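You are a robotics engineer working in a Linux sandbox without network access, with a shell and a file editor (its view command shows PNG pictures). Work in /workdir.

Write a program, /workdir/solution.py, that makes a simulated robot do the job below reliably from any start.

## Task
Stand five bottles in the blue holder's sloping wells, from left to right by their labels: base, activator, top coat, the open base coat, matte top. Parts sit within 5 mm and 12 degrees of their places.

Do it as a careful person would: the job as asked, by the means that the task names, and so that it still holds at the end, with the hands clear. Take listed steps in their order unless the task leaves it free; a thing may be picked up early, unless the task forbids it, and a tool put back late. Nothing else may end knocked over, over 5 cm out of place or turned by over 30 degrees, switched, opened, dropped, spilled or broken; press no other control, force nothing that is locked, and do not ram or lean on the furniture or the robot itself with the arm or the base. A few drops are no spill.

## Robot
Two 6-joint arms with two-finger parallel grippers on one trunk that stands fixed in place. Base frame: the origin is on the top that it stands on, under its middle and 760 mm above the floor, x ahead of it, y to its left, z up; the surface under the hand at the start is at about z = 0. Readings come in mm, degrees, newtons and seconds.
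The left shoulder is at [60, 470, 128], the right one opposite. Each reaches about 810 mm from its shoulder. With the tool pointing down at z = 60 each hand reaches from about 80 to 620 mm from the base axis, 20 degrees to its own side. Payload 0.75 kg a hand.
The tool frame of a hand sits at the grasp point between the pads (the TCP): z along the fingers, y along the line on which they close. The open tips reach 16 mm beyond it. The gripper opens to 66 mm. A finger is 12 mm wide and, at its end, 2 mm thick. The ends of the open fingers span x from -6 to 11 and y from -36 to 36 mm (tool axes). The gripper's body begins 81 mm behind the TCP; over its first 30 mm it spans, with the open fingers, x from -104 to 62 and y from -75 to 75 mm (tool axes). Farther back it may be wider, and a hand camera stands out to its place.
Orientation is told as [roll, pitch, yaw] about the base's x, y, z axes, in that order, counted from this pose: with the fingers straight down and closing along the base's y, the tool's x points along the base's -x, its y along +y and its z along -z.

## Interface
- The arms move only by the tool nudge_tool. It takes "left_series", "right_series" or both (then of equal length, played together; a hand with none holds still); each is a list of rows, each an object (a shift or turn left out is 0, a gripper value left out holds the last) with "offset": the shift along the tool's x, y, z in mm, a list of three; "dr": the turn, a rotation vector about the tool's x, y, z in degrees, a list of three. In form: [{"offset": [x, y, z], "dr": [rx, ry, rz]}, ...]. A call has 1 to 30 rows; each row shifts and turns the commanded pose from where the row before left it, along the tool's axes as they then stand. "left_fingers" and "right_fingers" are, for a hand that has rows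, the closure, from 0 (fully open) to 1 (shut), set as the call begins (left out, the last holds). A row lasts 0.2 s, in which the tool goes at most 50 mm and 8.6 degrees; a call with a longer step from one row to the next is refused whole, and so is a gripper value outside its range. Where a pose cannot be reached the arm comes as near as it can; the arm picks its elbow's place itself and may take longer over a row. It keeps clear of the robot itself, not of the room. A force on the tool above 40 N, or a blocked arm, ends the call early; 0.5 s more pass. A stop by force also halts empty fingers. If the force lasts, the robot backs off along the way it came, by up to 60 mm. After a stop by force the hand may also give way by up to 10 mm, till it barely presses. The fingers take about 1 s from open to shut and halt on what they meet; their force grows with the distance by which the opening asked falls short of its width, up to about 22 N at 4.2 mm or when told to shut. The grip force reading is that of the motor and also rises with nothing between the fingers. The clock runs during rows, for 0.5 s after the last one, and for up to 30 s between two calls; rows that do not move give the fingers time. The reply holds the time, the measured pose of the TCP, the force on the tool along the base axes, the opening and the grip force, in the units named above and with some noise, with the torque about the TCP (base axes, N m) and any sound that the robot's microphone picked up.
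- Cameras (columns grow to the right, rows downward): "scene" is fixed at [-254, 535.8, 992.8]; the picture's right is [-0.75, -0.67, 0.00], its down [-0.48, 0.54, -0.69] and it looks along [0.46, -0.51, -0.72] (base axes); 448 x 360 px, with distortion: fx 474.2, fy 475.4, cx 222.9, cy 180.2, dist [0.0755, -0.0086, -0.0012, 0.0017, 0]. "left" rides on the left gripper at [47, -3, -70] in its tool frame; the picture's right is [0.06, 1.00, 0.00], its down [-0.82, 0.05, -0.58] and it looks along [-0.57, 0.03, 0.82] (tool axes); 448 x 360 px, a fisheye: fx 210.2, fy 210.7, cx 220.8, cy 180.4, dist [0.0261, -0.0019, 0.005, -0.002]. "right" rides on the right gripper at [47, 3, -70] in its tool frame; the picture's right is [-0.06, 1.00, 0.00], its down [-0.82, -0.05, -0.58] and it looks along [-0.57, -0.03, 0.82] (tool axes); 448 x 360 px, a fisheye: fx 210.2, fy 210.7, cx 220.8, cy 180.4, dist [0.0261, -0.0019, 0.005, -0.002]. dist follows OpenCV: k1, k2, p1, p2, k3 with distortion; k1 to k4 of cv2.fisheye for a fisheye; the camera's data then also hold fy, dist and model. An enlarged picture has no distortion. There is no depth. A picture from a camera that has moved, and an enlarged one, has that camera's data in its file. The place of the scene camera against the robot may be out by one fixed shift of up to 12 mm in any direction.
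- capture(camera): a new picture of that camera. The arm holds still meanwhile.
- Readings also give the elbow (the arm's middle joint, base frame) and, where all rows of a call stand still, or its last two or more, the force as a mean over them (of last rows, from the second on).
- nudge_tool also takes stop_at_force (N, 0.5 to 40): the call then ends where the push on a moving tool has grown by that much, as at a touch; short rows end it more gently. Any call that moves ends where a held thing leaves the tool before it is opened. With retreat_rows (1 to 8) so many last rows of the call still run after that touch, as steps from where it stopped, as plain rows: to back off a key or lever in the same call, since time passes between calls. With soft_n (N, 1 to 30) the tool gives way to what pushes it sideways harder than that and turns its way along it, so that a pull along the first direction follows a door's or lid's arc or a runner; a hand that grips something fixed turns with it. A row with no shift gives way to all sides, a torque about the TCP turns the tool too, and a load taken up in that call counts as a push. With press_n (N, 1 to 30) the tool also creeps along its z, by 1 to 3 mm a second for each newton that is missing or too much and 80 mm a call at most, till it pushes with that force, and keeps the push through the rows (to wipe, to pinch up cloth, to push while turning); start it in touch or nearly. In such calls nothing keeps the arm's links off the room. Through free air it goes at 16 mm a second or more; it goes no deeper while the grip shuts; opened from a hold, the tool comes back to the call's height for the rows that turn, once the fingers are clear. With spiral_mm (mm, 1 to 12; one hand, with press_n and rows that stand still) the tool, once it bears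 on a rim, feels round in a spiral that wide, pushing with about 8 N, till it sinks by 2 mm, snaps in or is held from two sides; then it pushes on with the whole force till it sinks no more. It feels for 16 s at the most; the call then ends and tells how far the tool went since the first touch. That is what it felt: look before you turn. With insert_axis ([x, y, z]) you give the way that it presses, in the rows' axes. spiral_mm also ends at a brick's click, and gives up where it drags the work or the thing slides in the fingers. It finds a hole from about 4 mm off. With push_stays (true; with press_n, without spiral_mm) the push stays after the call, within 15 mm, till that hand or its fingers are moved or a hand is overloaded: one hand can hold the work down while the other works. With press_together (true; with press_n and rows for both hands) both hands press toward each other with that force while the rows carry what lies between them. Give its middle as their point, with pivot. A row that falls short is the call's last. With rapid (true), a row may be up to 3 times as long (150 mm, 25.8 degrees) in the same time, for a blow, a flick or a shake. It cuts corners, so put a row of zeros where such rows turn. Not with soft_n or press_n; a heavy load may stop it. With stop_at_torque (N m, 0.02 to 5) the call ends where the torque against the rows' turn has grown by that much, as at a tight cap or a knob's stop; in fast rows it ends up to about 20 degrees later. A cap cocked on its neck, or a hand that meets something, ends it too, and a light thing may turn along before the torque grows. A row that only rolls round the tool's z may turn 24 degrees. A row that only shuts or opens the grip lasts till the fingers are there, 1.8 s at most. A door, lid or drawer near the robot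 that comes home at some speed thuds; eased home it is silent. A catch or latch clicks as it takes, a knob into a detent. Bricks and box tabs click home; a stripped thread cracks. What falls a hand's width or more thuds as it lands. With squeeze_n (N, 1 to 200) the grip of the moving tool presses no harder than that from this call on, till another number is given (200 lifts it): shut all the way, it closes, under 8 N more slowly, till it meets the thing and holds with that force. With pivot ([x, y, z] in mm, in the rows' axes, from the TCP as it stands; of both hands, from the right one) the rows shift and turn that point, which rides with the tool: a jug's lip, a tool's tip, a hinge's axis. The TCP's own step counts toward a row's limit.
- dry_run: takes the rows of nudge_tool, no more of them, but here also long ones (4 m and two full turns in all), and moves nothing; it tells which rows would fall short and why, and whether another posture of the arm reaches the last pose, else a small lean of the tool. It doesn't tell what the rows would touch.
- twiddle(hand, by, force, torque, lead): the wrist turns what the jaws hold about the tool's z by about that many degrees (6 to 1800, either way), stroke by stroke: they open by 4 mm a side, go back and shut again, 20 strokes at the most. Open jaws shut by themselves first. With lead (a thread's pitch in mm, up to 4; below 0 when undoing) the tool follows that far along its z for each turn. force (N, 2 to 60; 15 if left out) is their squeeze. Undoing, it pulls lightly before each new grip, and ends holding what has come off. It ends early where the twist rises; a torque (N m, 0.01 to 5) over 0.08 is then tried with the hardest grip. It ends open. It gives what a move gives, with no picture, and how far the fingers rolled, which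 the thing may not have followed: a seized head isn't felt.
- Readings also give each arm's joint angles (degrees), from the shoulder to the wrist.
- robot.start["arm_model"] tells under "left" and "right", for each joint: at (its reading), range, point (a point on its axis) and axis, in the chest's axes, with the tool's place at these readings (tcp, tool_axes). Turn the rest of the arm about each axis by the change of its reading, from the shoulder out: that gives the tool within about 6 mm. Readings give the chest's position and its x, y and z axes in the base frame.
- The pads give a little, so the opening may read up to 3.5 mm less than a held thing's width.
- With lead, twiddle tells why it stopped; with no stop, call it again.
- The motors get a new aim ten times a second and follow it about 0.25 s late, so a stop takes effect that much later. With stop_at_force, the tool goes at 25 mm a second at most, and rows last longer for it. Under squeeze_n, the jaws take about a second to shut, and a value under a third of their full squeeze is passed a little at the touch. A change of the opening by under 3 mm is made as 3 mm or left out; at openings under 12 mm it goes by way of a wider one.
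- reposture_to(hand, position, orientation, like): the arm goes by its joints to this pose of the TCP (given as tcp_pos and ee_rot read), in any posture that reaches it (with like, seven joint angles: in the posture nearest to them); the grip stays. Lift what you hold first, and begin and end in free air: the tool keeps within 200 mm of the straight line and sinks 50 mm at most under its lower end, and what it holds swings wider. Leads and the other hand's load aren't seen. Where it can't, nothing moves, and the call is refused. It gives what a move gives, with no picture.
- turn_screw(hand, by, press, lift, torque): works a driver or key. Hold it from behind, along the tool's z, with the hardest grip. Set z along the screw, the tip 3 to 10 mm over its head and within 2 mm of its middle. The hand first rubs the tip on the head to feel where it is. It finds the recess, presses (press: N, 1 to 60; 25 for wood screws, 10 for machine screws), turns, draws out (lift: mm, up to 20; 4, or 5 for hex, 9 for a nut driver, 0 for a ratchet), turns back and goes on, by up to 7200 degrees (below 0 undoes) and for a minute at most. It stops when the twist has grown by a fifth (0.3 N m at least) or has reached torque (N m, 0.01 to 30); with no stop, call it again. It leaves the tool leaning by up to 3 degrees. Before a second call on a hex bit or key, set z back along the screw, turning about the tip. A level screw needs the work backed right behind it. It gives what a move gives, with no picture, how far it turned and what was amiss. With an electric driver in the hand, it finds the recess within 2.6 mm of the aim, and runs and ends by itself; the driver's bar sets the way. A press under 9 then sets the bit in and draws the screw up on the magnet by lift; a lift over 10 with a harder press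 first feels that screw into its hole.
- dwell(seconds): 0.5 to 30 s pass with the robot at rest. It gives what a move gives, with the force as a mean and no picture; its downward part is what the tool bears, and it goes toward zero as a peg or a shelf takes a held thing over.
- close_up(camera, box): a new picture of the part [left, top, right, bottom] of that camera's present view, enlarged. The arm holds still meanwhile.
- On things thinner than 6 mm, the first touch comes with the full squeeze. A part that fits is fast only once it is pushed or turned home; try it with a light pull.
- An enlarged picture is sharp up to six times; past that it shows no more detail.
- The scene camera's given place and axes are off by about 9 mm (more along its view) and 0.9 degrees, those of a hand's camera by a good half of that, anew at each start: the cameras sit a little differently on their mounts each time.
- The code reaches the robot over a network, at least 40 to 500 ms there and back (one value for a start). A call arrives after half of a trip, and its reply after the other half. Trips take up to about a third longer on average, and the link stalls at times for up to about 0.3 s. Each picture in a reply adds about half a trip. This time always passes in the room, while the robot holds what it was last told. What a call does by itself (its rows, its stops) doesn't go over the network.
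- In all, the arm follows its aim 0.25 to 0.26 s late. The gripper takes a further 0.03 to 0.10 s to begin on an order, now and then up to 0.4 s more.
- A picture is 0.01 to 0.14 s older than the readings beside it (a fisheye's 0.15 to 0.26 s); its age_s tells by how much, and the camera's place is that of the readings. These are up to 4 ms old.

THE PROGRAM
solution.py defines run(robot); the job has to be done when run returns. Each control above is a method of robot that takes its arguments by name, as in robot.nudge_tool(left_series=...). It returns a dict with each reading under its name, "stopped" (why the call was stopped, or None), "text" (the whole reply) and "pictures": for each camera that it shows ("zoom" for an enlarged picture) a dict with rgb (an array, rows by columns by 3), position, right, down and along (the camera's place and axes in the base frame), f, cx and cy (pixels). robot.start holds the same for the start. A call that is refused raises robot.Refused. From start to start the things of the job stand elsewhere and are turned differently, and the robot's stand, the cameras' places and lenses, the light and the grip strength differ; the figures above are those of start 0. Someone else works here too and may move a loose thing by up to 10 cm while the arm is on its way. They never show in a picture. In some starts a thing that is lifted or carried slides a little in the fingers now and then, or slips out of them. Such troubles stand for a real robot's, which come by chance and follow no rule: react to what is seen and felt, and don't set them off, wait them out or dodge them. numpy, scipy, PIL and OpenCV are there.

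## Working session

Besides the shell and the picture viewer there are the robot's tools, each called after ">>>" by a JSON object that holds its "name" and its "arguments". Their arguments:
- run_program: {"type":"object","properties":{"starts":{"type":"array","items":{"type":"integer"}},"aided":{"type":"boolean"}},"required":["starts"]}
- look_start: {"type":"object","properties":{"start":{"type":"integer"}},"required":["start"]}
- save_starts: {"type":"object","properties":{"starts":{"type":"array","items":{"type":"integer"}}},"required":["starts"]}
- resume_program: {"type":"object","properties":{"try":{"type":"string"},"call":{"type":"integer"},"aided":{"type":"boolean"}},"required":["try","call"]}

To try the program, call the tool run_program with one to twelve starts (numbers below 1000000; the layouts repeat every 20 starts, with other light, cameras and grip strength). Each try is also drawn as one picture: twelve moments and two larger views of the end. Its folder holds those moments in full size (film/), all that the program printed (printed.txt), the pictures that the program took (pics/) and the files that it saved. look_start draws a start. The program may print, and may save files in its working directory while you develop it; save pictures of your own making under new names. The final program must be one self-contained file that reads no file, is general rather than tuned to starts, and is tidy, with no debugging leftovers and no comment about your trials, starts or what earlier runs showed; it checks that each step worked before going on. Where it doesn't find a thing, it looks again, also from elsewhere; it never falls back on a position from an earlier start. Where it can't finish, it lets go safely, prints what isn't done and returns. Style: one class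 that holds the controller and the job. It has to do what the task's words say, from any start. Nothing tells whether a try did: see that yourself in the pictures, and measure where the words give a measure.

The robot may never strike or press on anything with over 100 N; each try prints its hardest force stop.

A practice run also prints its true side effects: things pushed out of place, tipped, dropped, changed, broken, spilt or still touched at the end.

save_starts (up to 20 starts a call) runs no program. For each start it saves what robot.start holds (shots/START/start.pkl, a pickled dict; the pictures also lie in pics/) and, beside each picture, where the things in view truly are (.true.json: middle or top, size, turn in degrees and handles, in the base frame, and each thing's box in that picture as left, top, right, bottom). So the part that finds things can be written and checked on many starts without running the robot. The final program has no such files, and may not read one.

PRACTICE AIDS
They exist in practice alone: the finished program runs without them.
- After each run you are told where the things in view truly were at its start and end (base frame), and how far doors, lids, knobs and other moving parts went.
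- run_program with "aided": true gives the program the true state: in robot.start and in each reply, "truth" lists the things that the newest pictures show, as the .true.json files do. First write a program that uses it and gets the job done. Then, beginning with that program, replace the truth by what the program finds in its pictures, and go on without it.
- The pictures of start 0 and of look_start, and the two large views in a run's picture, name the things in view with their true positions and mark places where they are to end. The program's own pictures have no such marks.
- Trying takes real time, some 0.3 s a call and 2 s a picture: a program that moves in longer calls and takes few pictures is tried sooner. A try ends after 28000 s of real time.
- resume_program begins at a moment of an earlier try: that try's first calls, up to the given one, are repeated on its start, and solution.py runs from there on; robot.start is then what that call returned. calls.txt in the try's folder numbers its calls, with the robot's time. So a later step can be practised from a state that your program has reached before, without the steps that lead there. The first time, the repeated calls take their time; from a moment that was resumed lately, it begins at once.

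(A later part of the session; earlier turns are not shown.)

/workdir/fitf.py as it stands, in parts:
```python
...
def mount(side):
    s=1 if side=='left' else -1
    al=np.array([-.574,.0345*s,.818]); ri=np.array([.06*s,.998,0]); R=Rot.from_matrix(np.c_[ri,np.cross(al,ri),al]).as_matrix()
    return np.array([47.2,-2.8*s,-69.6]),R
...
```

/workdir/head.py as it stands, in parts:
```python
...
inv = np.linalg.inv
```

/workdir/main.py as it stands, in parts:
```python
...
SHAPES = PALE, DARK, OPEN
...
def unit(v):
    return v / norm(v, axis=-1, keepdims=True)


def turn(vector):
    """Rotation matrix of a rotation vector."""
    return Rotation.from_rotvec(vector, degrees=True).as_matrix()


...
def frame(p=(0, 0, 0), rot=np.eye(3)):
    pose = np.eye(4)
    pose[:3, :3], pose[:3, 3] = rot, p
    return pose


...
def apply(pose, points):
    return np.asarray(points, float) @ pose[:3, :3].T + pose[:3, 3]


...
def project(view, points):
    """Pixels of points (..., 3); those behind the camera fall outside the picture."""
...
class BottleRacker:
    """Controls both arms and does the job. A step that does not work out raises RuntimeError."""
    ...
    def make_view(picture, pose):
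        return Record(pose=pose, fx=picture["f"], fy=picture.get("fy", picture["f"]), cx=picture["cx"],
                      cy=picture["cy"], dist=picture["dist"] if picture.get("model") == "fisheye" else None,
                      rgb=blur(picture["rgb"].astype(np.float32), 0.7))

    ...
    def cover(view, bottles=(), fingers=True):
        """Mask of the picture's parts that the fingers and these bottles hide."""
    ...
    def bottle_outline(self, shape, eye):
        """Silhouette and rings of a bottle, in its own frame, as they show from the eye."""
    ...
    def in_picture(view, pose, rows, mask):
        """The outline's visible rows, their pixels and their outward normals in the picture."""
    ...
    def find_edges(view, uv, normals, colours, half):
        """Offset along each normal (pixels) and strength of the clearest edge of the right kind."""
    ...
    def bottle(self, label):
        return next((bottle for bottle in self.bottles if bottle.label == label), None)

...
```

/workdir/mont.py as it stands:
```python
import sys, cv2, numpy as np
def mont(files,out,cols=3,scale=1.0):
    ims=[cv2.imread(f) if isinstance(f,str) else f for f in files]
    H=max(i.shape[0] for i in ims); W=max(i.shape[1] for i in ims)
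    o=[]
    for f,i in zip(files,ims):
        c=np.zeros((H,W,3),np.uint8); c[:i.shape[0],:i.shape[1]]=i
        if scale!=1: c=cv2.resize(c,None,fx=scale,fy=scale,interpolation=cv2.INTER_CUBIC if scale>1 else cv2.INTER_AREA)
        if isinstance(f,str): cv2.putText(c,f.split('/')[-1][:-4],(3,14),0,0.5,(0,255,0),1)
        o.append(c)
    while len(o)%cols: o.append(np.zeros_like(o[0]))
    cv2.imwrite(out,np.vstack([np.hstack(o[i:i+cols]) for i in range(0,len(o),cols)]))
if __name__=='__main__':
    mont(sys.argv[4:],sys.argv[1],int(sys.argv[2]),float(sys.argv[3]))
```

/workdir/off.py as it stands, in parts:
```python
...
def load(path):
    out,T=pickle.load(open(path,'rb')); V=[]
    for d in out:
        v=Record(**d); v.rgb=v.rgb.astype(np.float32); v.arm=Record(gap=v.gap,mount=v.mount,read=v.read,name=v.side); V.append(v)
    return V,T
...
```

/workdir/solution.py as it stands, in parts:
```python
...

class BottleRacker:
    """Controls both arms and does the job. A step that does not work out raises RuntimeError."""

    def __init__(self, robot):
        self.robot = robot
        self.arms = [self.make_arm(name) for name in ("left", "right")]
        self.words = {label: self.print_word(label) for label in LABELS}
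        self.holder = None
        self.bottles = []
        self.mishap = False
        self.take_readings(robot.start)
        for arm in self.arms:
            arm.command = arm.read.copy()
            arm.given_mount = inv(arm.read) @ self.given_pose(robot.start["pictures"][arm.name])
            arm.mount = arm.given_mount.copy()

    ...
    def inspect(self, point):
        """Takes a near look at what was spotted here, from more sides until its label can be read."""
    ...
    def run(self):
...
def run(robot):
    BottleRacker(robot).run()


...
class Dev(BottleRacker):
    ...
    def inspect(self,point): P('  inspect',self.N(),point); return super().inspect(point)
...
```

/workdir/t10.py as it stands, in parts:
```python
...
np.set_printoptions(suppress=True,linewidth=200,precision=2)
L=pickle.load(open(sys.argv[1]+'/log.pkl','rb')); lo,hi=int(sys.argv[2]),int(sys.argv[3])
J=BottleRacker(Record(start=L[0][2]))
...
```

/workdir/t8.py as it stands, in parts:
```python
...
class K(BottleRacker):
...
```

View /workdir/v/a.png

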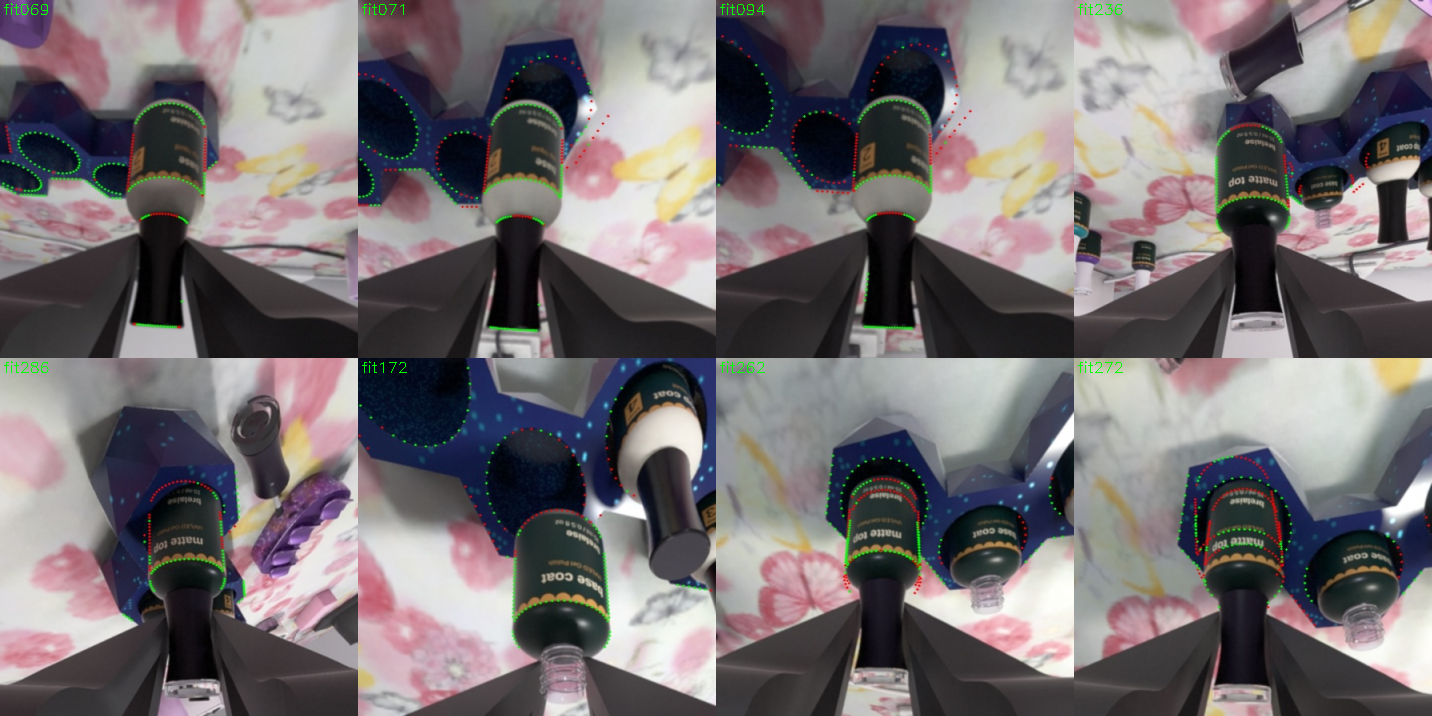

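```bash
cd /workdir && R=runs/013_start301; Q=runs/013_start307; python3 mont.py v/a.png 4 0.8 $R/fit146.jpg $R/fit148.jpg $R/fit152.jpg $R/fit154.jpg $R/fit156.jpg $R/fit158.jpg $Q/fit258.jpg $Q/fit260.jpg;  grep -v -E "colours|read |finger" $Q/dev.txt | cut -c1-150 | awk '/holderfit 254/,/holderfit 268/'
```

```text
     holderfit 254 0.89 [ 3.4 -5.9 -0.3 -0.9  0.3  0.2] [417.5  97.5  28.9]
     REL [-62.   6.   3.] [-25.3  -0.9]
  insert spin -16
    glide 255 err [ 0.2  0.7 -1.4 -0.  -0.1  0.1] F [-2.1, 3.4, -0.9] gap 15.8
     fit 256 dark 1 0.79 [ 0.1  0.   0.7 -0.2 -0.9  0.1] [418.6  15.6  63.4] ax[0.41 0.   0.91]
     holderfit 256 0.88 [-4.8  2.4 -4.  -0.4 -0.  -0.1] [413.3 101.3  26.5]
     REL [ 0.3 -3.4 40.2] [-0.8 -0.1]
    glide 257 err [-1.1 -0.4  1.4 -0.4 -0.1  0. ] F [0.4, 0.9, -1.3] gap 15.8
     fit 258 dark 1 0.84 [-0.   0.   0.4 -0.1 -0.3  0.1] [409.1  20.1  45.1] ax[ 0.42 -0.    0.91]
     holderfit 258 0.80 [ 1.8 -0.3 -0.8 -0.2  0.  -1. ] [415.1 101.5  26.2]
     REL [-1.2  0.9 20. ] [-0.2  0.1]
    glide 259 err [-1.   2.   0.3  0.1  0.1 -0.3] F [2.6, -4.2, -1.0] gap 15.8
     fit 260 dark 1 0.72 [ 0.  -0.1 -0.1 -0.  -0.   0. ] [404.3  17.1  34.2] ax[ 0.42 -0.    0.91]
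     holderfit 260 0.84 [-0.1 -0.6  0.   0.1 -0.  -0.1] [415.  101.2  26.5]
     REL [-0.7 -1.8  8.3] [-0.   0.5]
    glide 261 err [-0.1 -0.9  0.1  0.3  0.2  0.2] F [2.8, -4.6, -0.6] gap 15.8
     fit 262 dark 1 0.59 [ 0.1 -0.  -0.2 -0.   0.   0. ] [400.9  19.5  27.6] ax[ 0.42 -0.01  0.91]
     fit 262 dark 30 0.71 [-13.5   4.9   5.8   3.5  10.3  -1.2] [405.3  18.6  29.4] ax[0.28 0.04 0.96]
   SLID [ 3.37 -1.36  3.36]
     holderfit 262 0.86 [ 0.4  0.1 -0.1  0.2  0.3 -0.2] [415.3 101.2  26.3]
     REL [ 2.  -0.3  4.7] [-9.2  2.5]
    glide 263 err [-0.4  1.5 -1.7 -0.2  0.1 -0. ] F [-2.3, 3.0, -0.8] gap 15.8
     fit 264 dark 1 0.52 [-0.3  0.1  0.2  0.1  0.2 -0. ] [400.9  17.6  29.2] ax[ 0.42 -0.01  0.91]
     fit 264 dark 30 0.67 [-17.6   5.    0.6   4.4  15.9  -1.6] [400.2  17.   24. ] ax[0.37 0.01 0.93]
   SLID [ 1.17 -0.7  -5.01]
     holderfit 264 0.78 [-0.6  0.1 -0.3 -0.1 -0.1  0.3] [415.  101.2  25.6]
     REL [-0.4 -1.9 -2.1] [-3.1  0.8]
    glide 265 err [-0.9  0.8 -0.6  0.  -0.1 -0.2] F [-3.5, 4.5, -0.8] gap 15.8
     fit 266 dark 1 0.37 [ 0.1  0.  -0.1 -0.  -0.   0. ] [398.3  18.1  18.5] ax[ 0.42 -0.    0.91]
     fit 266 dark 30 0.43 [-11.2   2.5   2.1   1.5   9.6  -0.8] [404.9  14.7  14. ] ax[0.27 0.07 0.96]
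     holderfit 266 0.81 [ 0.3 -0.1 -0.4 -0.3 -0.5  0. ] [415.1 101.2  25.4]
     REL [-0.3 -0.9 -8. ] [ 0.7 -0.1]
    glide 267 err [-4.  -0.2 -2.8  0.3  0.2  0. ] F [4.8, -6.4, 2.7] gap 15.8
     fit 268 dark 1 0.33 [ 0. -0.  0. -0. -0.  0.] [398.7  18.9  14.1] ax[ 0.42 -0.    0.91]
     fit 268 dark 30 0.42 [-10.9   2.8   2.4   1.8   8.9  -0.8] [405.8  15.7   9.8] ax[0.25 0.07 0.97]
     holderfit 268 0.75 [-1.2  0.2  0.4  0.3 -0.4  0.3] [413.5 101.5  26.4]
```

View /workdir/v/a.png

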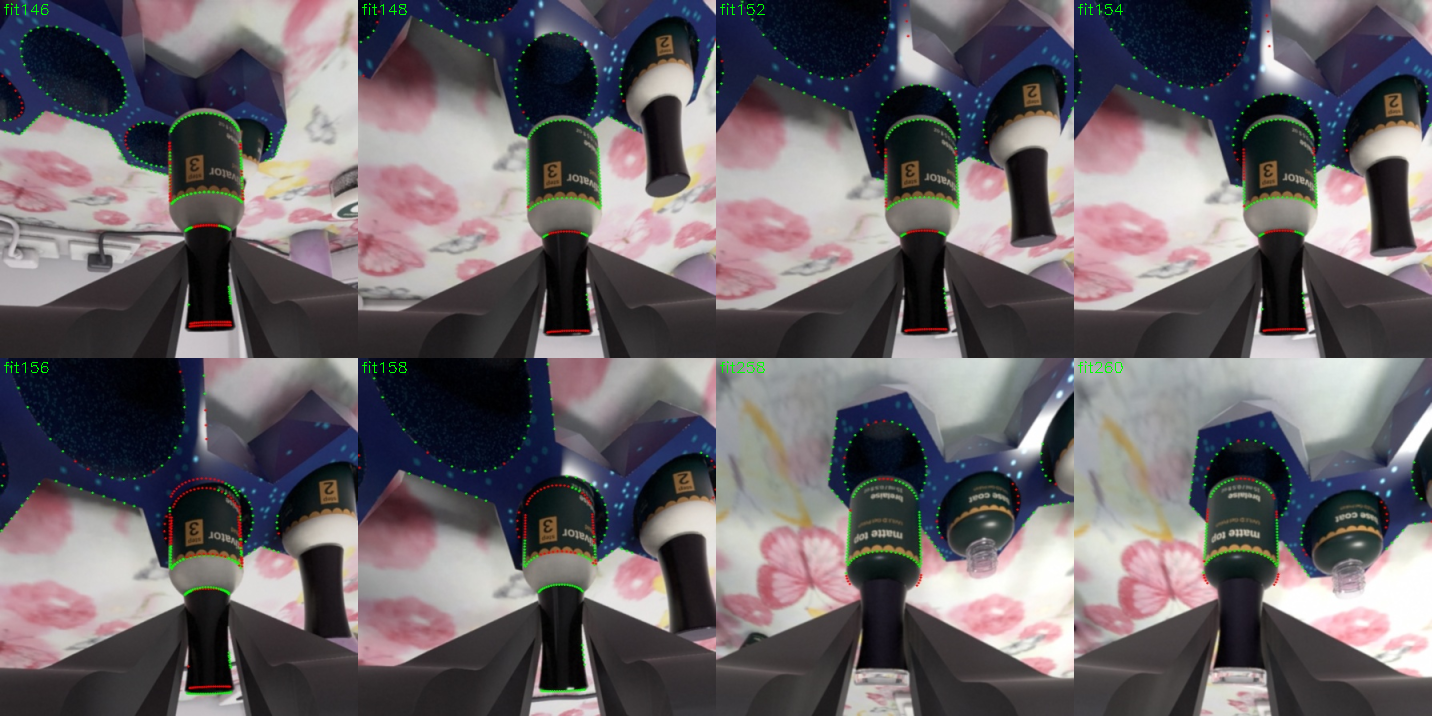

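```bash
cd /workdir && cat > rec.py <<'E'
# replay a run's log through the solution that made it and record all fits
import pickle,sys,os,copy,types,io,contextlib
src=open(sys.argv[1]).read()
for d in sys.argv[2:]:
    L=pickle.load(open(d+'/log.pkl','rb')); d=os.path.abspath(d)
    os.makedirs('/tmp/rp',exist_ok=True); cwd=os.getcwd(); os.chdir('/tmp/rp')
    G={}; exec(src,G)
    class End(BaseException): pass
    class Rep:
        start=L[0][2]; Refused=KeyError; log=[0]
        def __getattr__(s,n):
            def g(**k):
                i=len(s.log)
                if i>=len(L) or L[i][0]!=n: print('diverged/end',i,len(L),file=sys.stderr); raise End
                s.log.append(L[i]); return L[i][2]
            return g
    R=[]; B=G['BottleRacker']; np=G['np']; NS=types.SimpleNamespace
    def bot(b): return NS(pose=b.pose.copy(),shape=b.shape and b.shape.name,seated=b.seated,label=b.label,number=getattr(b,'number',None))
    class Rec(B):
        def look(s,arm,points=None):
            v=super().look(arm,points); n=len(s.robot.log)-1
            pic=next(iter(L[n][2]['pictures'].values())); import inspect
            v.rec=NS(n=n,pic=pic,pose=v.pose.copy(),arm=NS(name=arm.name,gap=arm.gap,mount=arm.mount.copy(),load=arm.load and bot(arm.load),hold=arm.hold),holder=s.holder,bottles=[bot(b) for b in s.bottles],by=inspect.stack()[1].function,by2=inspect.stack()[2].function,fits=[],run=os.path.basename(d))
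            R.append(v.rec); return v
        def fit_bottle(s,view,shape,guesses,spread,search):
            r=super().fit_bottle(view,shape,guesses,spread,search); view.rec.fits.append(NS(shape=shape.name,guess=guesses[0],n=len(guesses),pose=r[0],share=r[1],cam=view.pose.copy())); return r
    try:
        with contextlib.redirect_stdout(io.StringIO()): Rec(Rep()).run()
    except (End,Exception) as e: print('ended',repr(e)[:80])
    os.chdir(cwd); pickle.dump(R,open(d+'/rec.pkl','wb')); print(d,len(R))
E
cp solution.py sol13.py; time python3 rec.py sol13.py runs/013_start301 runs/013_start307 runs/013_start310; for s in 301 307 310; do echo $s; grep -E "^==|  fit " runs/013_start$s/dev.txt | awk '/^==/{printf "\n%s: ",$2; next} {printf "%s:%s%s ",$2,$5,($4>1?"*":"")}' | cut -c1-420; done
```

```text
/workdir/runs/013_start301 116
/workdir/runs/013_start307 143
/workdir/runs/013_start310 162
301

base: 28:0.51 28:0.84 28:0.84 32:0.91 32:0.82 32:0.96 37:0.84 37:0.80 37:0.88 41:0.72 41:0.74 41:0.82 45:0.80 45:0.75 45:0.80 49:0.57 49:0.73 49:0.90 54:0.91 54:0.87 54:0.96 57:0.94 59:0.85 61:0.81 63:0.87 66:0.87 69:0.63 71:0.72 
base: 80:0.80 82:0.74 84:0.80 86:0.85 89:0.92 92:0.81 94:0.72 
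base: 103:0.85 105:0.82 107:0.70 109:0.86 112:0.85 115:0.74 117:0.73 119:0.81 121:0.80 123:0.73 125:0.68 127:0.68 130:0.86 
activator: 134:0.76 136:0.64 138:0.74 140:0.70 143:0.70 146:0.57 146:0.62* 148:0.72 150:0.72 152:0.63 154:0.62 156:0.51 156:0.78* 158:0.82 161:0.90 
top: 164:0.86 166:0.87 168:0.77 170:0.81 173:0.87 176:0.73 178:0.87 180:0.82 182:0.80 184:0.72 186:0.69 188:0.65 191:0.83 
base: 194:0.88 196:0.90 198:0.84 200:0.89 203:0.96 206:0.54 206:0.68* 208:0.77 210:0.79 212:0.60 212:0.68* 214:0.65 216:0.73 218:0.53 218:0.67* 221:0.67 
matte: 224:0.86 226:0.82 228:0.78 230:0.82 233:0.89 236:0.80 
matte: 262:0.95 264:0.84 266:0.78 268:0.75 270:0.73 273:0.98 276:0.77 278:0.86 280:0.73 282:0.79 284:0.83 286:0.78 288:0.80 291:0.70 
307

base: 28:0.88 28:0.78 28:0.86 32:0.51 32:0.88 32:0.90 36:0.55 36:0.63 36:0.80 40:0.86 40:0.87 40:0.97 44:0.98 44:0.86 44:0.94 47:0.97 49:0.95 51:0.97 53:0.91 56:0.97 59:0.78 61:0.99 63:0.91 65:0.81 67:0.73 69:0.71 71:0.80 74:0.87 
activator: 77:0.82 79:0.76 81:0.72 83:0.67 86:0.85 89:0.69 91:0.85 93:0.85 95:0.75 97:0.73 99:0.62 101:0.61 101:0.84* 104:0.82 
top: 107:0.93 109:0.89 111:0.80 113:0.90 116:0.87 119:0.68 121:0.79 123:0.80 125:0.76 127:0.68 129:0.57 129:0.71* 131:0.66 134:0.89 
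base: 137:0.86 139:0.82 141:0.80 143:0.82 146:0.86 149:0.60 149:0.58* 151:0.84 153:0.76 155:0.71 157:0.60 157:0.68* 159:0.70 161:0.60 161:0.66* 164:0.65 
matte: 167:0.78 169:0.73 171:0.69 173:0.75 176:0.91 179:0.71 
matte: 204:0.75 206:0.75 208:0.75 210:0.74 213:0.97 216:0.74 
matte: 242:0.89 244:0.89 246:0.91 248:0.91 251:0.96 254:0.78 256:0.79 258:0.84 260:0.72 262:0.59 262:0.71* 264:0.52 264:0.67* 266:0.37 266:0.43* 268:0.33 268:0.42* 270:0.42 270:0.42* 272:0.38 272:0.42* 274:0.44 274:0.44* 276:0.43 276:0.44* 278:0.38 278:0.42* 280:0.39 280:0.40* 282:0.43 282:0.43* 284:0.39 284:0.44* 286:0.37 286:0.44* 
matte: 297:0.90 299:0.82 301:0.79 303:0.72 306:0.95 310:0.75 
matte: 336:0.84 338:0.76 340:0.79 342:0.81 345:0.98 348:0.62 350:0.81 352:0.69 354:0.68 356:0.64 358:0.67 360:0.61 360:0.59* 363:0.73 
310

base: 28:0.85 28:0.76 28:0.87 33:0.69 33:0.86 33:0.87 37:0.97 37:0.82 37:0.92 41:0.59 41:0.69 41:0.83 45:0.87 45:0.80 45:0.90 49:0.93 49:0.81 49:0.89 53:0.79 53:0.77 53:0.86 57:0.80 59:0.80 61:0.62 63:0.85 65:0.77 67:0.86 70:0.89 73:0.66 75:0.75 77:0.73 79:0.64 81:0.67 83:0.67 85:0.70 88:0.86 
activator: 92:0.82 94:0.82 96:0.68 98:0.68 100:0.79 102:0.85 105:0.85 108:0.72 110:0.90 112:0.82 114:0.79 116:0.65 118:0.59 118:0.86* 120:0.80 123:0.85 
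top: 126:0.97 128:0.84 130:0.87 132:0.82 134:0.87 137:0.90 140:0.62 140:0.62* 142:0.89 144:0.71 146:0.78 148:0.68 150:0.61 150:0.76* 152:0.76 155:0.88 
base: 158:0.92 160:0.81 162:0.77 164:0.79 167:0.84 170:0.74 172:0.82 
base: 181:0.97 183:0.79 185:0.77 187:0.77 190:0.87 193:0.62 195:0.84 197:0.73 199:0.71 201:0.57 201:0.67* 203:0.68 205:0.68 208:0.65 
matte: 211:0.88 213:0.82 215:0.79 217:0.80 220:0.89 223:0.72 
matte: 248:0.86 250:0.86 252:0.91 254:0.90 257:0.91 260:0.74 
matte: 285:0.89 287:0.87 289:0.90 291:0.89 294:0.87 297:0.69 
matte: 322:0.76 324:0.77 326:0.66 328:0.66 331:0.95 334:0.80 
matte: 359:0.87 361:0.86 363:0.90 365:0.90 367:0.88 369:0.88 372:0.86 375:0.73 
matte: 400:0.82 402:0.77 404:0.81 406:0.84 409:0.95 412:0.78 
real	0m57.513s
user	0m56.956s
sys	0m1.018s
```

```bash
cd /workdir && cat > off2.py <<'E'
import pickle,sys,glob,time
exec(open('main.py').read())
np.set_printoptions(suppress=True,linewidth=200,precision=2)
SH={s.name:s for s in SHAPES}; SH[None]=None
J=BottleRacker(Record(start=pickle.load(open('shots/0/start.pkl','rb'))))
def recs(*pats): return [r for p in pats for f in sorted(glob.glob(f'runs/{p}/rec.pkl')) for r in pickle.load(open(f,'rb'))]
def setup(r):
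    v=J.make_view(r.pic,r.pose.copy()); J.holder=r.holder
    J.bottles=[Record(pose=b.pose,shape=SH[b.shape],seated=b.seated,label=b.label,number=b.number) for b in r.bottles]
    a=J.arms[r.arm.name=='right']; a.gap=r.arm.gap; a.mount=r.arm.mount; a.hold=r.arm.hold
    a.load=r.arm.load and J.bottle(r.arm.load.label); v.arm=a; v.tool=r.pose@inv(a.mount); return v
def draw(v,items,txt='',k=1):
    i=np.clip(v.rgb[...,::-1]**.8*3.03,0,255).astype(np.uint8).copy(); i=cv2.resize(i,None,fx=k,fy=k,interpolation=cv2.INTER_CUBIC)
    for pose,outline,mask in items:
        rows,uv,nr=J.in_picture(v,pose,outline(apply(inv(pose),v.pose[:3,3])),mask)
        if not len(rows): continue
        o,s=J.find_edges(v,uv,nr,rows[:,9:],2.5)
        for (x,y),ok in zip((uv+.5)*k-.5,(abs(o)<1)&(s>3)): cv2.circle(i,(int(x*8),int(y*8)),8,(0,255,0) if ok else (0,0,255),-1,cv2.LINE_AA,3)
    cv2.putText(i,txt,(2,14),0,.5,(255,0,0),2); return i
def bo(v,pose,shape): return (pose,lambda e:J.bottle_outline(shape,e),J.cover(v))
def grid(I,cols,f='v/a.png',s=1):
    h=max(i.shape[0] for i in I); w=max(i.shape[1] for i in I); rows=-(-len(I)//cols); o=np.zeros((rows*h,cols*w,3),np.uint8)
    for k,i in enumerate(I): o[k//cols*h:k//cols*h+i.shape[0],k%cols*w:k%cols*w+i.shape[1]]=i
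    cv2.imwrite(f,cv2.resize(o,None,fx=s,fy=s,interpolation=cv2.INTER_AREA))
def hs(tool,pose):
    "pivot angle, side tilt, TCP in bottle frame (forward, lateral, height)"
    h=inv(tool)@pose; ax=h[:3,2]; t=-h[:3,3]; fw=unit(np.cross(Y,ax)); 
    return np.array([np.degrees(np.arctan2(-ax[0],-ax[2])),np.degrees(np.arcsin(ax[1])),t@fw,t[1],t@ax])
E
cat > t11.py <<'E'
exec(open('off2.py').read())
R=recs(sys.argv[1])
for r in R:
    if r.by!='measure_held' or not int(sys.argv[2])<=r.n<=int(sys.argv[3]): continue
    v=setup(r); b=v.arm.load; F=[]
    for pivot in (-12,-8,-4,0,4,8,12):
      for slide in (-3,0,3):
        g=v.tool@frame(7*Z,turn(pivot*Y))@frame(-7*Z)@r.arm.hold@frame(-slide*Z)
        F.append(J.fit_bottle(v,b.shape,[g],(3,3),0))
    F.sort(key=lambda f:-f[1]); K=[]
    for p,s in F:
        if all(norm(hs(v.tool,p)-hs(v.tool,q))>1.5 for q,_ in K): K.append((p,s))
    print(r.n,b.shape.name,r.by2[:4],'prior',hs(v.tool,v.tool@r.arm.hold).round(1),'got %.2f'%r.fits[0].share,hs(v.tool,r.fits[0].pose).round(1),'|',' '.join('%.2f%s'%(s,hs(v.tool,p).round(1)) for p,s in K[:2]))
E
python3 t11.py 013_start301 105 160;python3 t11.py 013_start307 250 264; python3 t11.py 013_start307 86 101;  python3 t11.py 013_start310 167 205
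```

```text
112 pale pick prior [42.2  0.  -4.  -0.1 58. ] got 0.85 [42.   0.3 -4.4 -0.  57.6] | 0.87[42.   0.3 -4.4 -0.  57.6] 0.76[42.9  0.4 -5.8 -0.  58.5]
115 pale brin prior [42.   0.3 -4.4 -0.  57.6] got 0.74 [41.9  0.3 -4.3 -0.  57.6] | 0.75[41.9  0.3 -4.3 -0.  57.6] 0.60[38.9  0.2 -4.  -0.2 58.1]
117 pale inse prior [41.9  0.3 -4.3 -0.  57.6] got 0.73 [41.8  0.4 -4.3  0.  57.7] | 0.74[41.8  0.4 -4.3  0.  57.7] 0.67[42.7  0.3 -5.8 -0.1 58.7]
119 pale inse prior [41.8  0.4 -4.3  0.  57.7] got 0.81 [41.6  0.4 -3.9  0.1 57.5] | 0.82[41.5  0.4 -3.9  0.1 57.5] 0.71[34.3  0.4  0.5  0.1 55.1]
121 pale inse prior [41.6  0.4 -3.9  0.1 57.5] got 0.80 [41.6  0.4 -3.9  0.1 57.4] | 0.81[41.5  0.4 -3.9  0.1 57.4] 0.69[42.6  0.4 -5.7 -0.  58.6]
123 pale inse prior [41.6  0.4 -3.9  0.1 57.4] got 0.73 [41.8  0.4 -4.3  0.  57.8] | 0.73[41.8  0.4 -4.4  0.  57.8] 0.72[38.9  0.4 -4.2  0.  58.3]
125 pale inse prior [41.8  0.4 -4.3  0.  57.8] got 0.68 [41.7  0.5 -4.1  0.1 57.6] | 0.78[39.3  0.7 -3.8  0.3 57.9] 0.69[41.7  0.4 -4.1  0.  57.5]
127 pale inse prior [41.7  0.5 -4.1  0.1 57.6] got 0.68 [41.6  0.5 -3.8  0.1 57.4] | 0.87[39.1  0.5 -3.6  0.1 57.8] 0.73[36.8  0.6 -3.4  0.1 58.1]
143 pale pick prior [47.9 -0.1 -4.3  0.1 56.6] got 0.70 [47.5 -0.5 -4.  -0.2 55.4] | 0.71[47.7 -0.5 -4.2 -0.2 55.4] 0.64[40.4  0.4 -1.8  0.7 55. ]
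146 pale brin prior [47.5 -0.5 -4.  -0.2 55.4] got 0.57 [48.  -0.6 -4.9 -0.3 55.9] | 0.63[49.8 -0.7 -7.6 -0.3 57. ] 0.61[39.9 -0.3 -1.7 -0.  55.1]
148 pale inse prior [48.  -0.6 -4.9 -0.3 55.9] got 0.72 [47.6 -0.7 -4.2 -0.4 55.5] | 0.72[47.3 -0.6 -3.7 -0.4 55.3] 0.63[38.8 -1.3 -1.7 -1.  55.2]
150 pale inse prior [47.6 -0.7 -4.2 -0.4 55.5] got 0.72 [47.7 -0.7 -4.4 -0.4 55.6] | 0.73[47.6 -0.7 -4.3 -0.4 55.6] 0.64[39.8  0.1 -1.6  0.4 55. ]
152 pale inse prior [47.7 -0.7 -4.4 -0.4 55.6] got 0.63 [47.7 -0.6 -4.5 -0.4 55.7] | 0.67[48.4 -0.7 -5.7 -0.4 56.3] 0.66[39.4 -0.9 -1.7 -0.6 55.1]
154 pale inse prior [47.7 -0.6 -4.5 -0.4 55.7] got 0.62 [47.8 -0.6 -4.7 -0.4 55.8] | 0.77[40.6 -0.7 -1.5 -0.4 55. ] 0.63[47.8 -0.9 -5.4 -0.6 56.3]
156 pale inse prior [47.8 -0.6 -4.7 -0.4 55.8] got 0.51 [47.8 -0.6 -5.3 -0.3 56.2] | 0.81[40.  -0.5 -1.7 -0.2 55.1] 0.64[48.4 -0.4 -7.2 -0.1 57.1]
158 pale inse prior [39.  -0.4 -1.7 -0.1 55.2] got 0.82 [39.1 -0.4 -1.7 -0.1 55.2] | 0.84[39.7 -0.5 -1.7 -0.2 55.1] 0.78[35.3  0.4 -2.1  0.8 55.7]
251 dark pick prior [42.   0.2 -3.   0.  57.3] got 0.96 [41.9  1.1 -2.9  0.8 56.9] | 0.96[41.8  1.1 -2.9  0.8 56.9] 0.79[44.5  1.1 -4.1  0.8 57.4]
254 dark brin prior [41.9  1.1 -2.9  0.8 56.9] got 0.78 [40.6  1.1 -2.7  0.8 57. ] | 0.86[39.4  1.1 -1.5  0.8 56.2] 0.70[44.4  0.9 -4.2  0.7 57.4]
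256 dark inse prior [40.6  1.1 -2.7  0.8 57. ] got 0.79 [39.7  1.1 -1.6  0.8 56.3] | 0.83[42.4  1.1 -3.2  0.8 57.1] 0.82[39.1  1.1 -1.   0.8 55.9]
258 dark inse prior [39.7  1.1 -1.6  0.8 56.3] got 0.84 [39.4  1.2 -1.1  0.8 55.9] | 0.87[39.1  1.2 -0.9  0.8 55.8] 0.73[43.5  1.2 -3.6  0.8 57.2]
260 dark inse prior [39.4  1.2 -1.1  0.8 55.9] got 0.72 [39.3  1.2 -1.2  0.8 56. ] | 0.74[39.7  1.3 -1.8  0.9 56.4] 0.69[31.   0.7  3.9  0.6 52.3]
262 dark inse prior [39.3  1.2 -1.2  0.8 56. ] got 0.59 [39.4  1.2 -1.4  0.8 56.2] | 0.73[31.6  0.8  2.8  0.6 53.4] 0.73[40.4  1.2 -3.1  0.8 57.3]
264 dark inse prior [30.2  0.8  3.6  0.6 52.8] got 0.52 [30.4  0.8  3.8  0.6 52.8] | 0.74[40.3  0.9 -3.3  0.7 57.5] 0.63[32.   0.6  2.1  0.6 54. ]
86 pale pick prior [42.4  0.  -3.6  0.7 57. ] got 0.85 [41.6  1.4 -2.5  1.  55.7] | 0.85[41.5  1.4 -2.4  1.  55.8] 0.67[36.8  2.1 -2.4  1.7 56.5]
89 pale brin prior [41.6  1.4 -2.5  1.  55.7] got 0.69 [41.4  1.4 -2.4  1.  55.8] | 0.75[36.6  1.3 -2.3  0.8 56.5] 0.70[44.   1.3 -6.7  0.9 58.2]
91 pale inse prior [41.4  1.4 -2.4  1.  55.8] got 0.85 [41.3  1.3 -2.3  0.9 55.7] | 0.88[41.2  1.3 -2.2  0.9 55.7] 0.70[36.9  1.8 -2.1  1.3 56.3]
93 pale inse prior [41.3  1.3 -2.3  0.9 55.7] got 0.85 [41.2  1.3 -2.2  0.9 55.7] | 0.86[41.1  1.3 -2.2  0.9 55.7] 0.71[37.1  1.5 -2.   1.  56.2]
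95 pale inse prior [41.2  1.3 -2.2  0.9 55.7] got 0.75 [41.2  1.3 -2.2  0.8 55.7] | 0.77[41.   1.3 -2.1  0.8 55.7] 0.77[43.   1.  -5.2  0.7 57.4]
97 pale inse prior [41.2  1.3 -2.2  0.8 55.7] got 0.73 [41.2  1.3 -2.2  0.9 55.7] | 0.87[37.3  1.  -2.   0.6 56.2] 0.73[41.1  1.3 -2.2  0.9 55.7]
99 pale inse prior [41.2  1.3 -2.2  0.9 55.7] got 0.62 [41.1  1.2 -2.3  0.8 55.7] | 0.89[38.2  1.  -2.1  0.6 56.1] 0.88[36.7  1.2 -2.1  0.7 56.3]
101 pale inse prior [41.1  1.2 -2.3  0.8 55.7] got 0.61 [40.9  1.2 -2.1  0.8 55.7] | 0.85[36.6  1.3 -1.9  0.9 56.2] 0.75[34.1  1.1 -2.   0.5 56.5]
167 open pick prior [36.2  0.4 -2.9 -0.3 54.2] got 0.84 [39.  -0.3 -5.5 -0.1 55.6] | 0.86[39.  -0.3 -5.6 -0.1 55.6] 0.71[41.6 -0.6 -7.3 -0.2 56.4]
170 open brin prior [39.  -0.3 -5.5 -0.1 55.6] got 0.74 [37.5  0.  -5.2  0.1 55.6] | 0.81[37.   0.1 -4.5  0.1 55.1] 0.61[40.3 -0.4 -5.7 -0.2 55.5]
172 open inse prior [37.5  0.  -5.2  0.1 55.6] got 0.82 [38.4 -0.3 -5.  -0.1 55.3] | 0.82[39.  -0.3 -5.4 -0.1 55.5] 0.80[36.5 -0.  -3.7 -0.  54.5]
190 open pick prior [35.9 -0.4 -4.3 -1.8 53.5] got 0.87 [38.5 -0.2 -6.7 -0.  54.7] | 0.87[38.5 -0.2 -6.6 -0.  54.7] 0.76[41.5 -0.7 -8.4 -0.2 55.4]
193 open brin prior [38.5 -0.2 -6.7 -0.  54.7] got 0.62 [37.2 -0.4 -6.9 -0.  55.3] | 0.69[36.8 -0.4 -6.5 -0.1 55. ] 0.52[26.5  1.3 -2.4  1.3 53.4]
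195 open inse prior [37.2 -0.4 -6.9 -0.  55.3] got 0.84 [38.3 -0.2 -6.3 -0.1 54.5] | 0.83[38.5 -0.2 -6.5 -0.  54.6] 0.74[40.2 -0.3 -7.3 -0.1 54.8]
197 open inse prior [38.3 -0.2 -6.3 -0.1 54.5] got 0.73 [38.1 -0.4 -6.6 -0.1 54.8] | 0.81[36.4 -0.2 -5.6 -0.1 54.3] 0.69[39.9 -0.3 -7.  -0.1 54.7]
199 open inse prior [38.1 -0.4 -6.6 -0.1 54.8] got 0.71 [38.  -0.5 -6.7 -0.2 54.8] | 0.77[36.4 -0.4 -6.  -0.2 54.7] 0.71[38.2 -0.5 -6.8 -0.2 54.9]
201 open inse prior [38.  -0.5 -6.7 -0.2 54.8] got 0.57 [38.  -0.5 -6.8 -0.2 55. ] | 0.71[36.3 -0.5 -6.2 -0.2 54.9] 0.62[30.  -0.9 -3.2 -0.4 53.5]
203 open inse prior [38.  -0.5 -6.8 -0.2 55. ] got 0.68 [38.  -0.5 -6.9 -0.1 55.1] | 0.75[36.7 -0.1 -7.   0.2 55.4] 0.60[34.2  0.9 -7.   1.  56.2]
205 open inse prior [38.  -0.5 -6.9 -0.1 55.1] got 0.68 [38.1 -0.5 -7.3 -0.2 55.4] | 0.74[38.9 -0.7 -7.8 -0.3 55.6] 0.61[34.2  0.2 -7.9  0.4 57. ]
```

```bash
cd /workdir && cat > t12.py <<'E'
exec(open('off2.py').read())
I=[]
for run,n,pivs in (('013_start301',148,(47.5,40)),('013_start307',95,(41.2,37)),('013_start307',258,(39.2,43))):
    r=[r for r in recs(run) if r.n==n][0]; v=setup(r); b=v.arm.load; F=[]
    for pivot in range(-12,13,2):
      for slide in (-3,0,3):
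        g=v.tool@frame(7*Z,turn(pivot*Y))@frame(-7*Z)@r.arm.hold@frame(-slide*Z)
        F.append(J.fit_bottle(v,b.shape,[g],(3,3),0))
    for pv in pivs:
        p,s=max([f for f in F if abs(hs(v.tool,f[0])[0]-pv)<1.5],key=lambda f:f[1])
        i=draw(v,[bo(v,p,b.shape)],'',3); u=project(v,apply(p,[30*Z]))[0]*3
        i=i[200:,int(u[0])-170:int(u[0])+170].copy(); cv2.putText(i,'%.2f %s'%(s,hs(v.tool,p).round(1)),(2,14),0,.5,(255,0,0),2); I.append(i)
        print(apply(inv(p),v.pose[:3,3]),v.fx)
grid(I,6,s=.9)
E
python3 t12.py
```

```text
[-81.87 -31.68  70.83] 292.3
[-77.42 -29.13  82.91] 292.3
[-73.9  -35.26  77.76] 286.2
[-72.49 -34.63  83.02] 286.2
[-73.4   31.59  80.38] 292.5
[-77.11  33.61  76.01] 292.5
```

View /workdir/v/a.png

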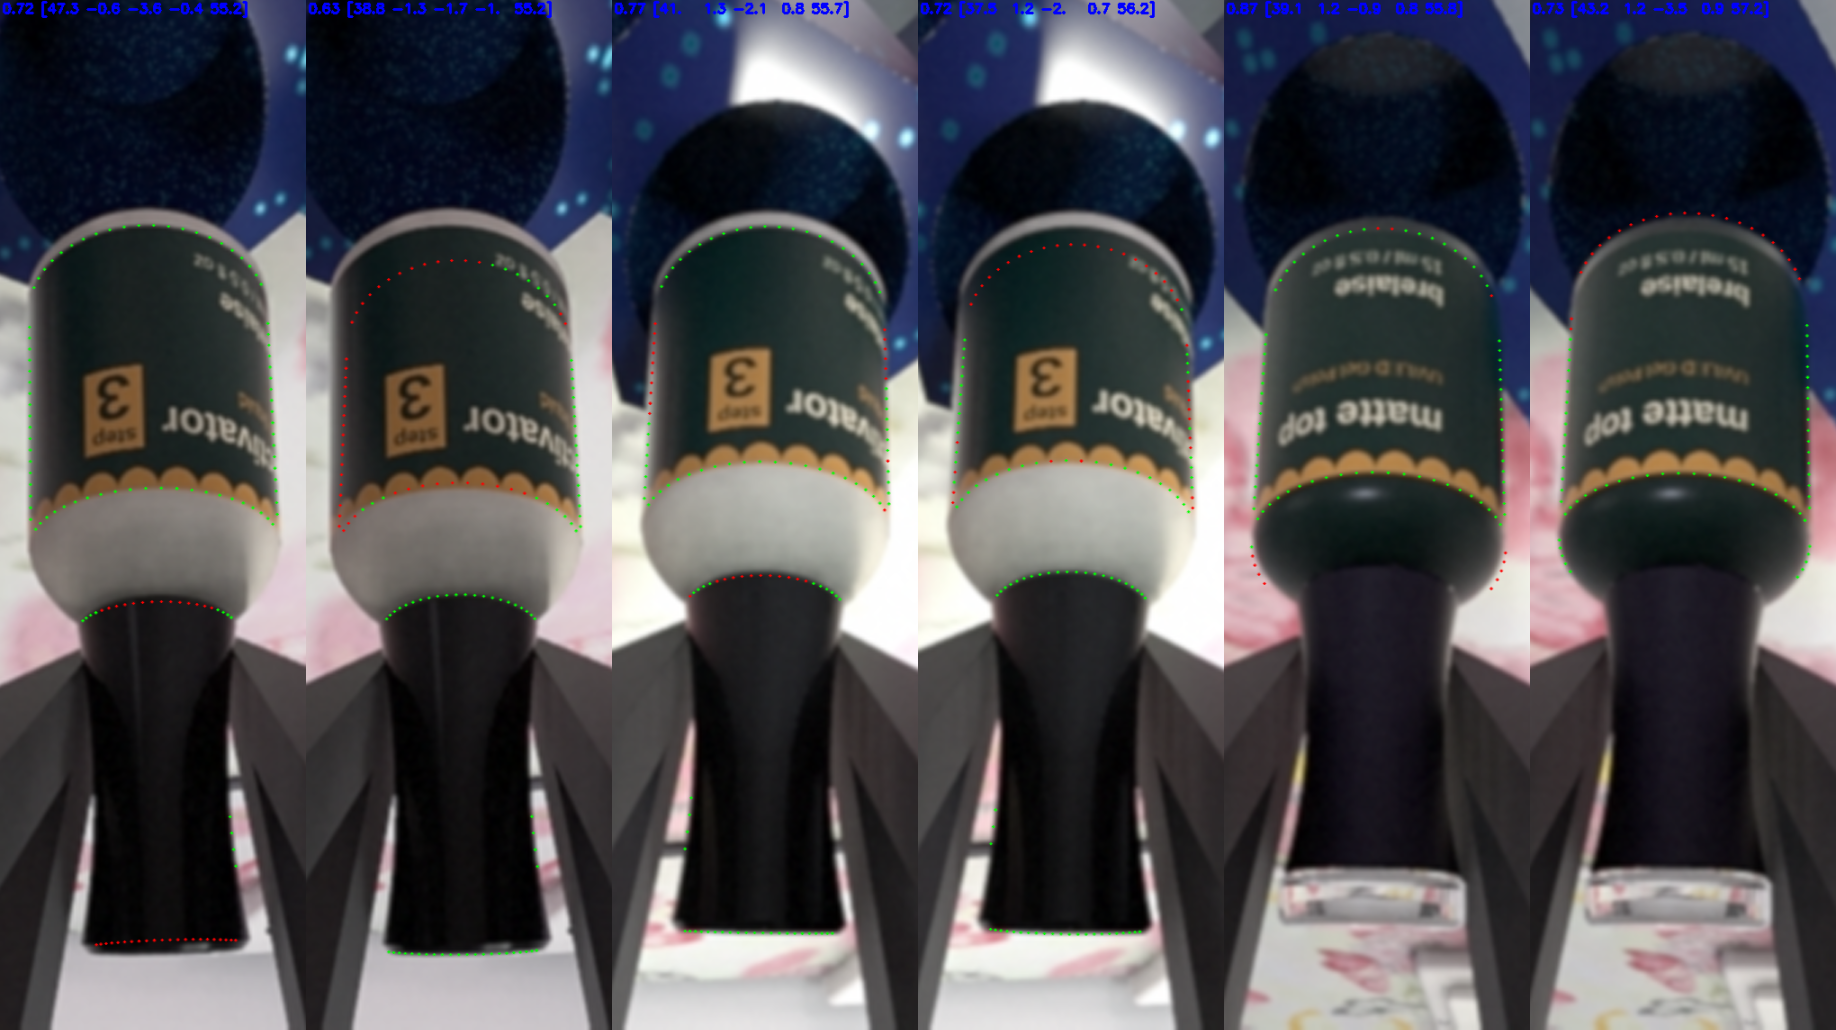

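```bash
cd /workdir && cat > t13.py <<'E'
exec(open('off2.py').read())
I=[]
for run,ns in (('013_start307',(242,244,251)),('013_start301',(194,196,203,233)),('013_start307',(47,49))):
  R=recs(run)
  for n in ns:
    r=[r for r in R if r.n==n][0]; v=setup(r); f=r.fits[0]; p=f.pose; sh=SH[f.shape]
    k=560/v.fx*norm(apply(p,30*Z)-v.pose[:3,3])/70
    i=draw(v,[bo(v,p,sh)],'',k); u=project(v,apply(p,[33*Z]))[0]*k
    i=cv2.getRectSubPix(i,(300,640),tuple(u)); I.append(i); print(n,apply(inv(p),v.pose[:3,3]),v.fx)
grid(I,5,s=1)
E
python3 t13.py; python3 -c "
import json,glob
T={}
for f in glob.glob('/workdir/shots/*/pics/*.true.json'):
    for t in json.load(open(f))['things']: T[t['name']]=t
for n,t in T.items():
    if any(k in n for k in ('coat','dip base','activ','holder')): print(n,t.get('size'),t['centre'])"
```

```text
242 [-126.13   60.37  135.73] 588.4
244 [-92.67  44.42 101.09] 519.4
251 [-76.14  33.03  77.68] 328.5
194 [-145.32  -20.62  133.47] 683.6
196 [-106.69  -12.42   98.39] 674.9
203 [-87.52  -8.57  75.91] 356.0
233 [-86.42  14.71  80.45] 298.4
47 [-124.44   -1.96  173.94] 678.5
49 [-90.1   -0.91 123.05] 587.0
dip base bottle [29.0, 29.0, 52.0] [218.0, 113.0, 26.0]
activator bottle [29.0, 29.0, 52.0] [222.0, -78.0, 26.0]
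top coat bottle [29.0, 29.0, 52.0] [309.0, 154.0, 26.0]
base coat gel bottle [29.0, 29.0, 52.0] [290.0, -150.0, 26.0]
matte top coat bottle [29.0, 29.0, 52.0] [215.0, 6.0, 26.0]
top coat brush cap [18.0, 18.0, 69.0] [309.0, 154.0, 42.0]
dip base brush cap [18.0, 18.0, 69.0] [218.0, 113.0, 42.0]
base coat gel brush cap [19.0, 19.0, 70.0] [345.0, -58.0, 9.0]
activator brush cap [18.0, 18.0, 69.0] [222.0, -78.0, 42.0]
hexagon bottle holder [220.0, 78.0, 30.0] [412.0, 0.0, 15.0]
matte top coat brush cap [19.0, 19.0, 70.0] [215.0, 6.0, 40.0]
```

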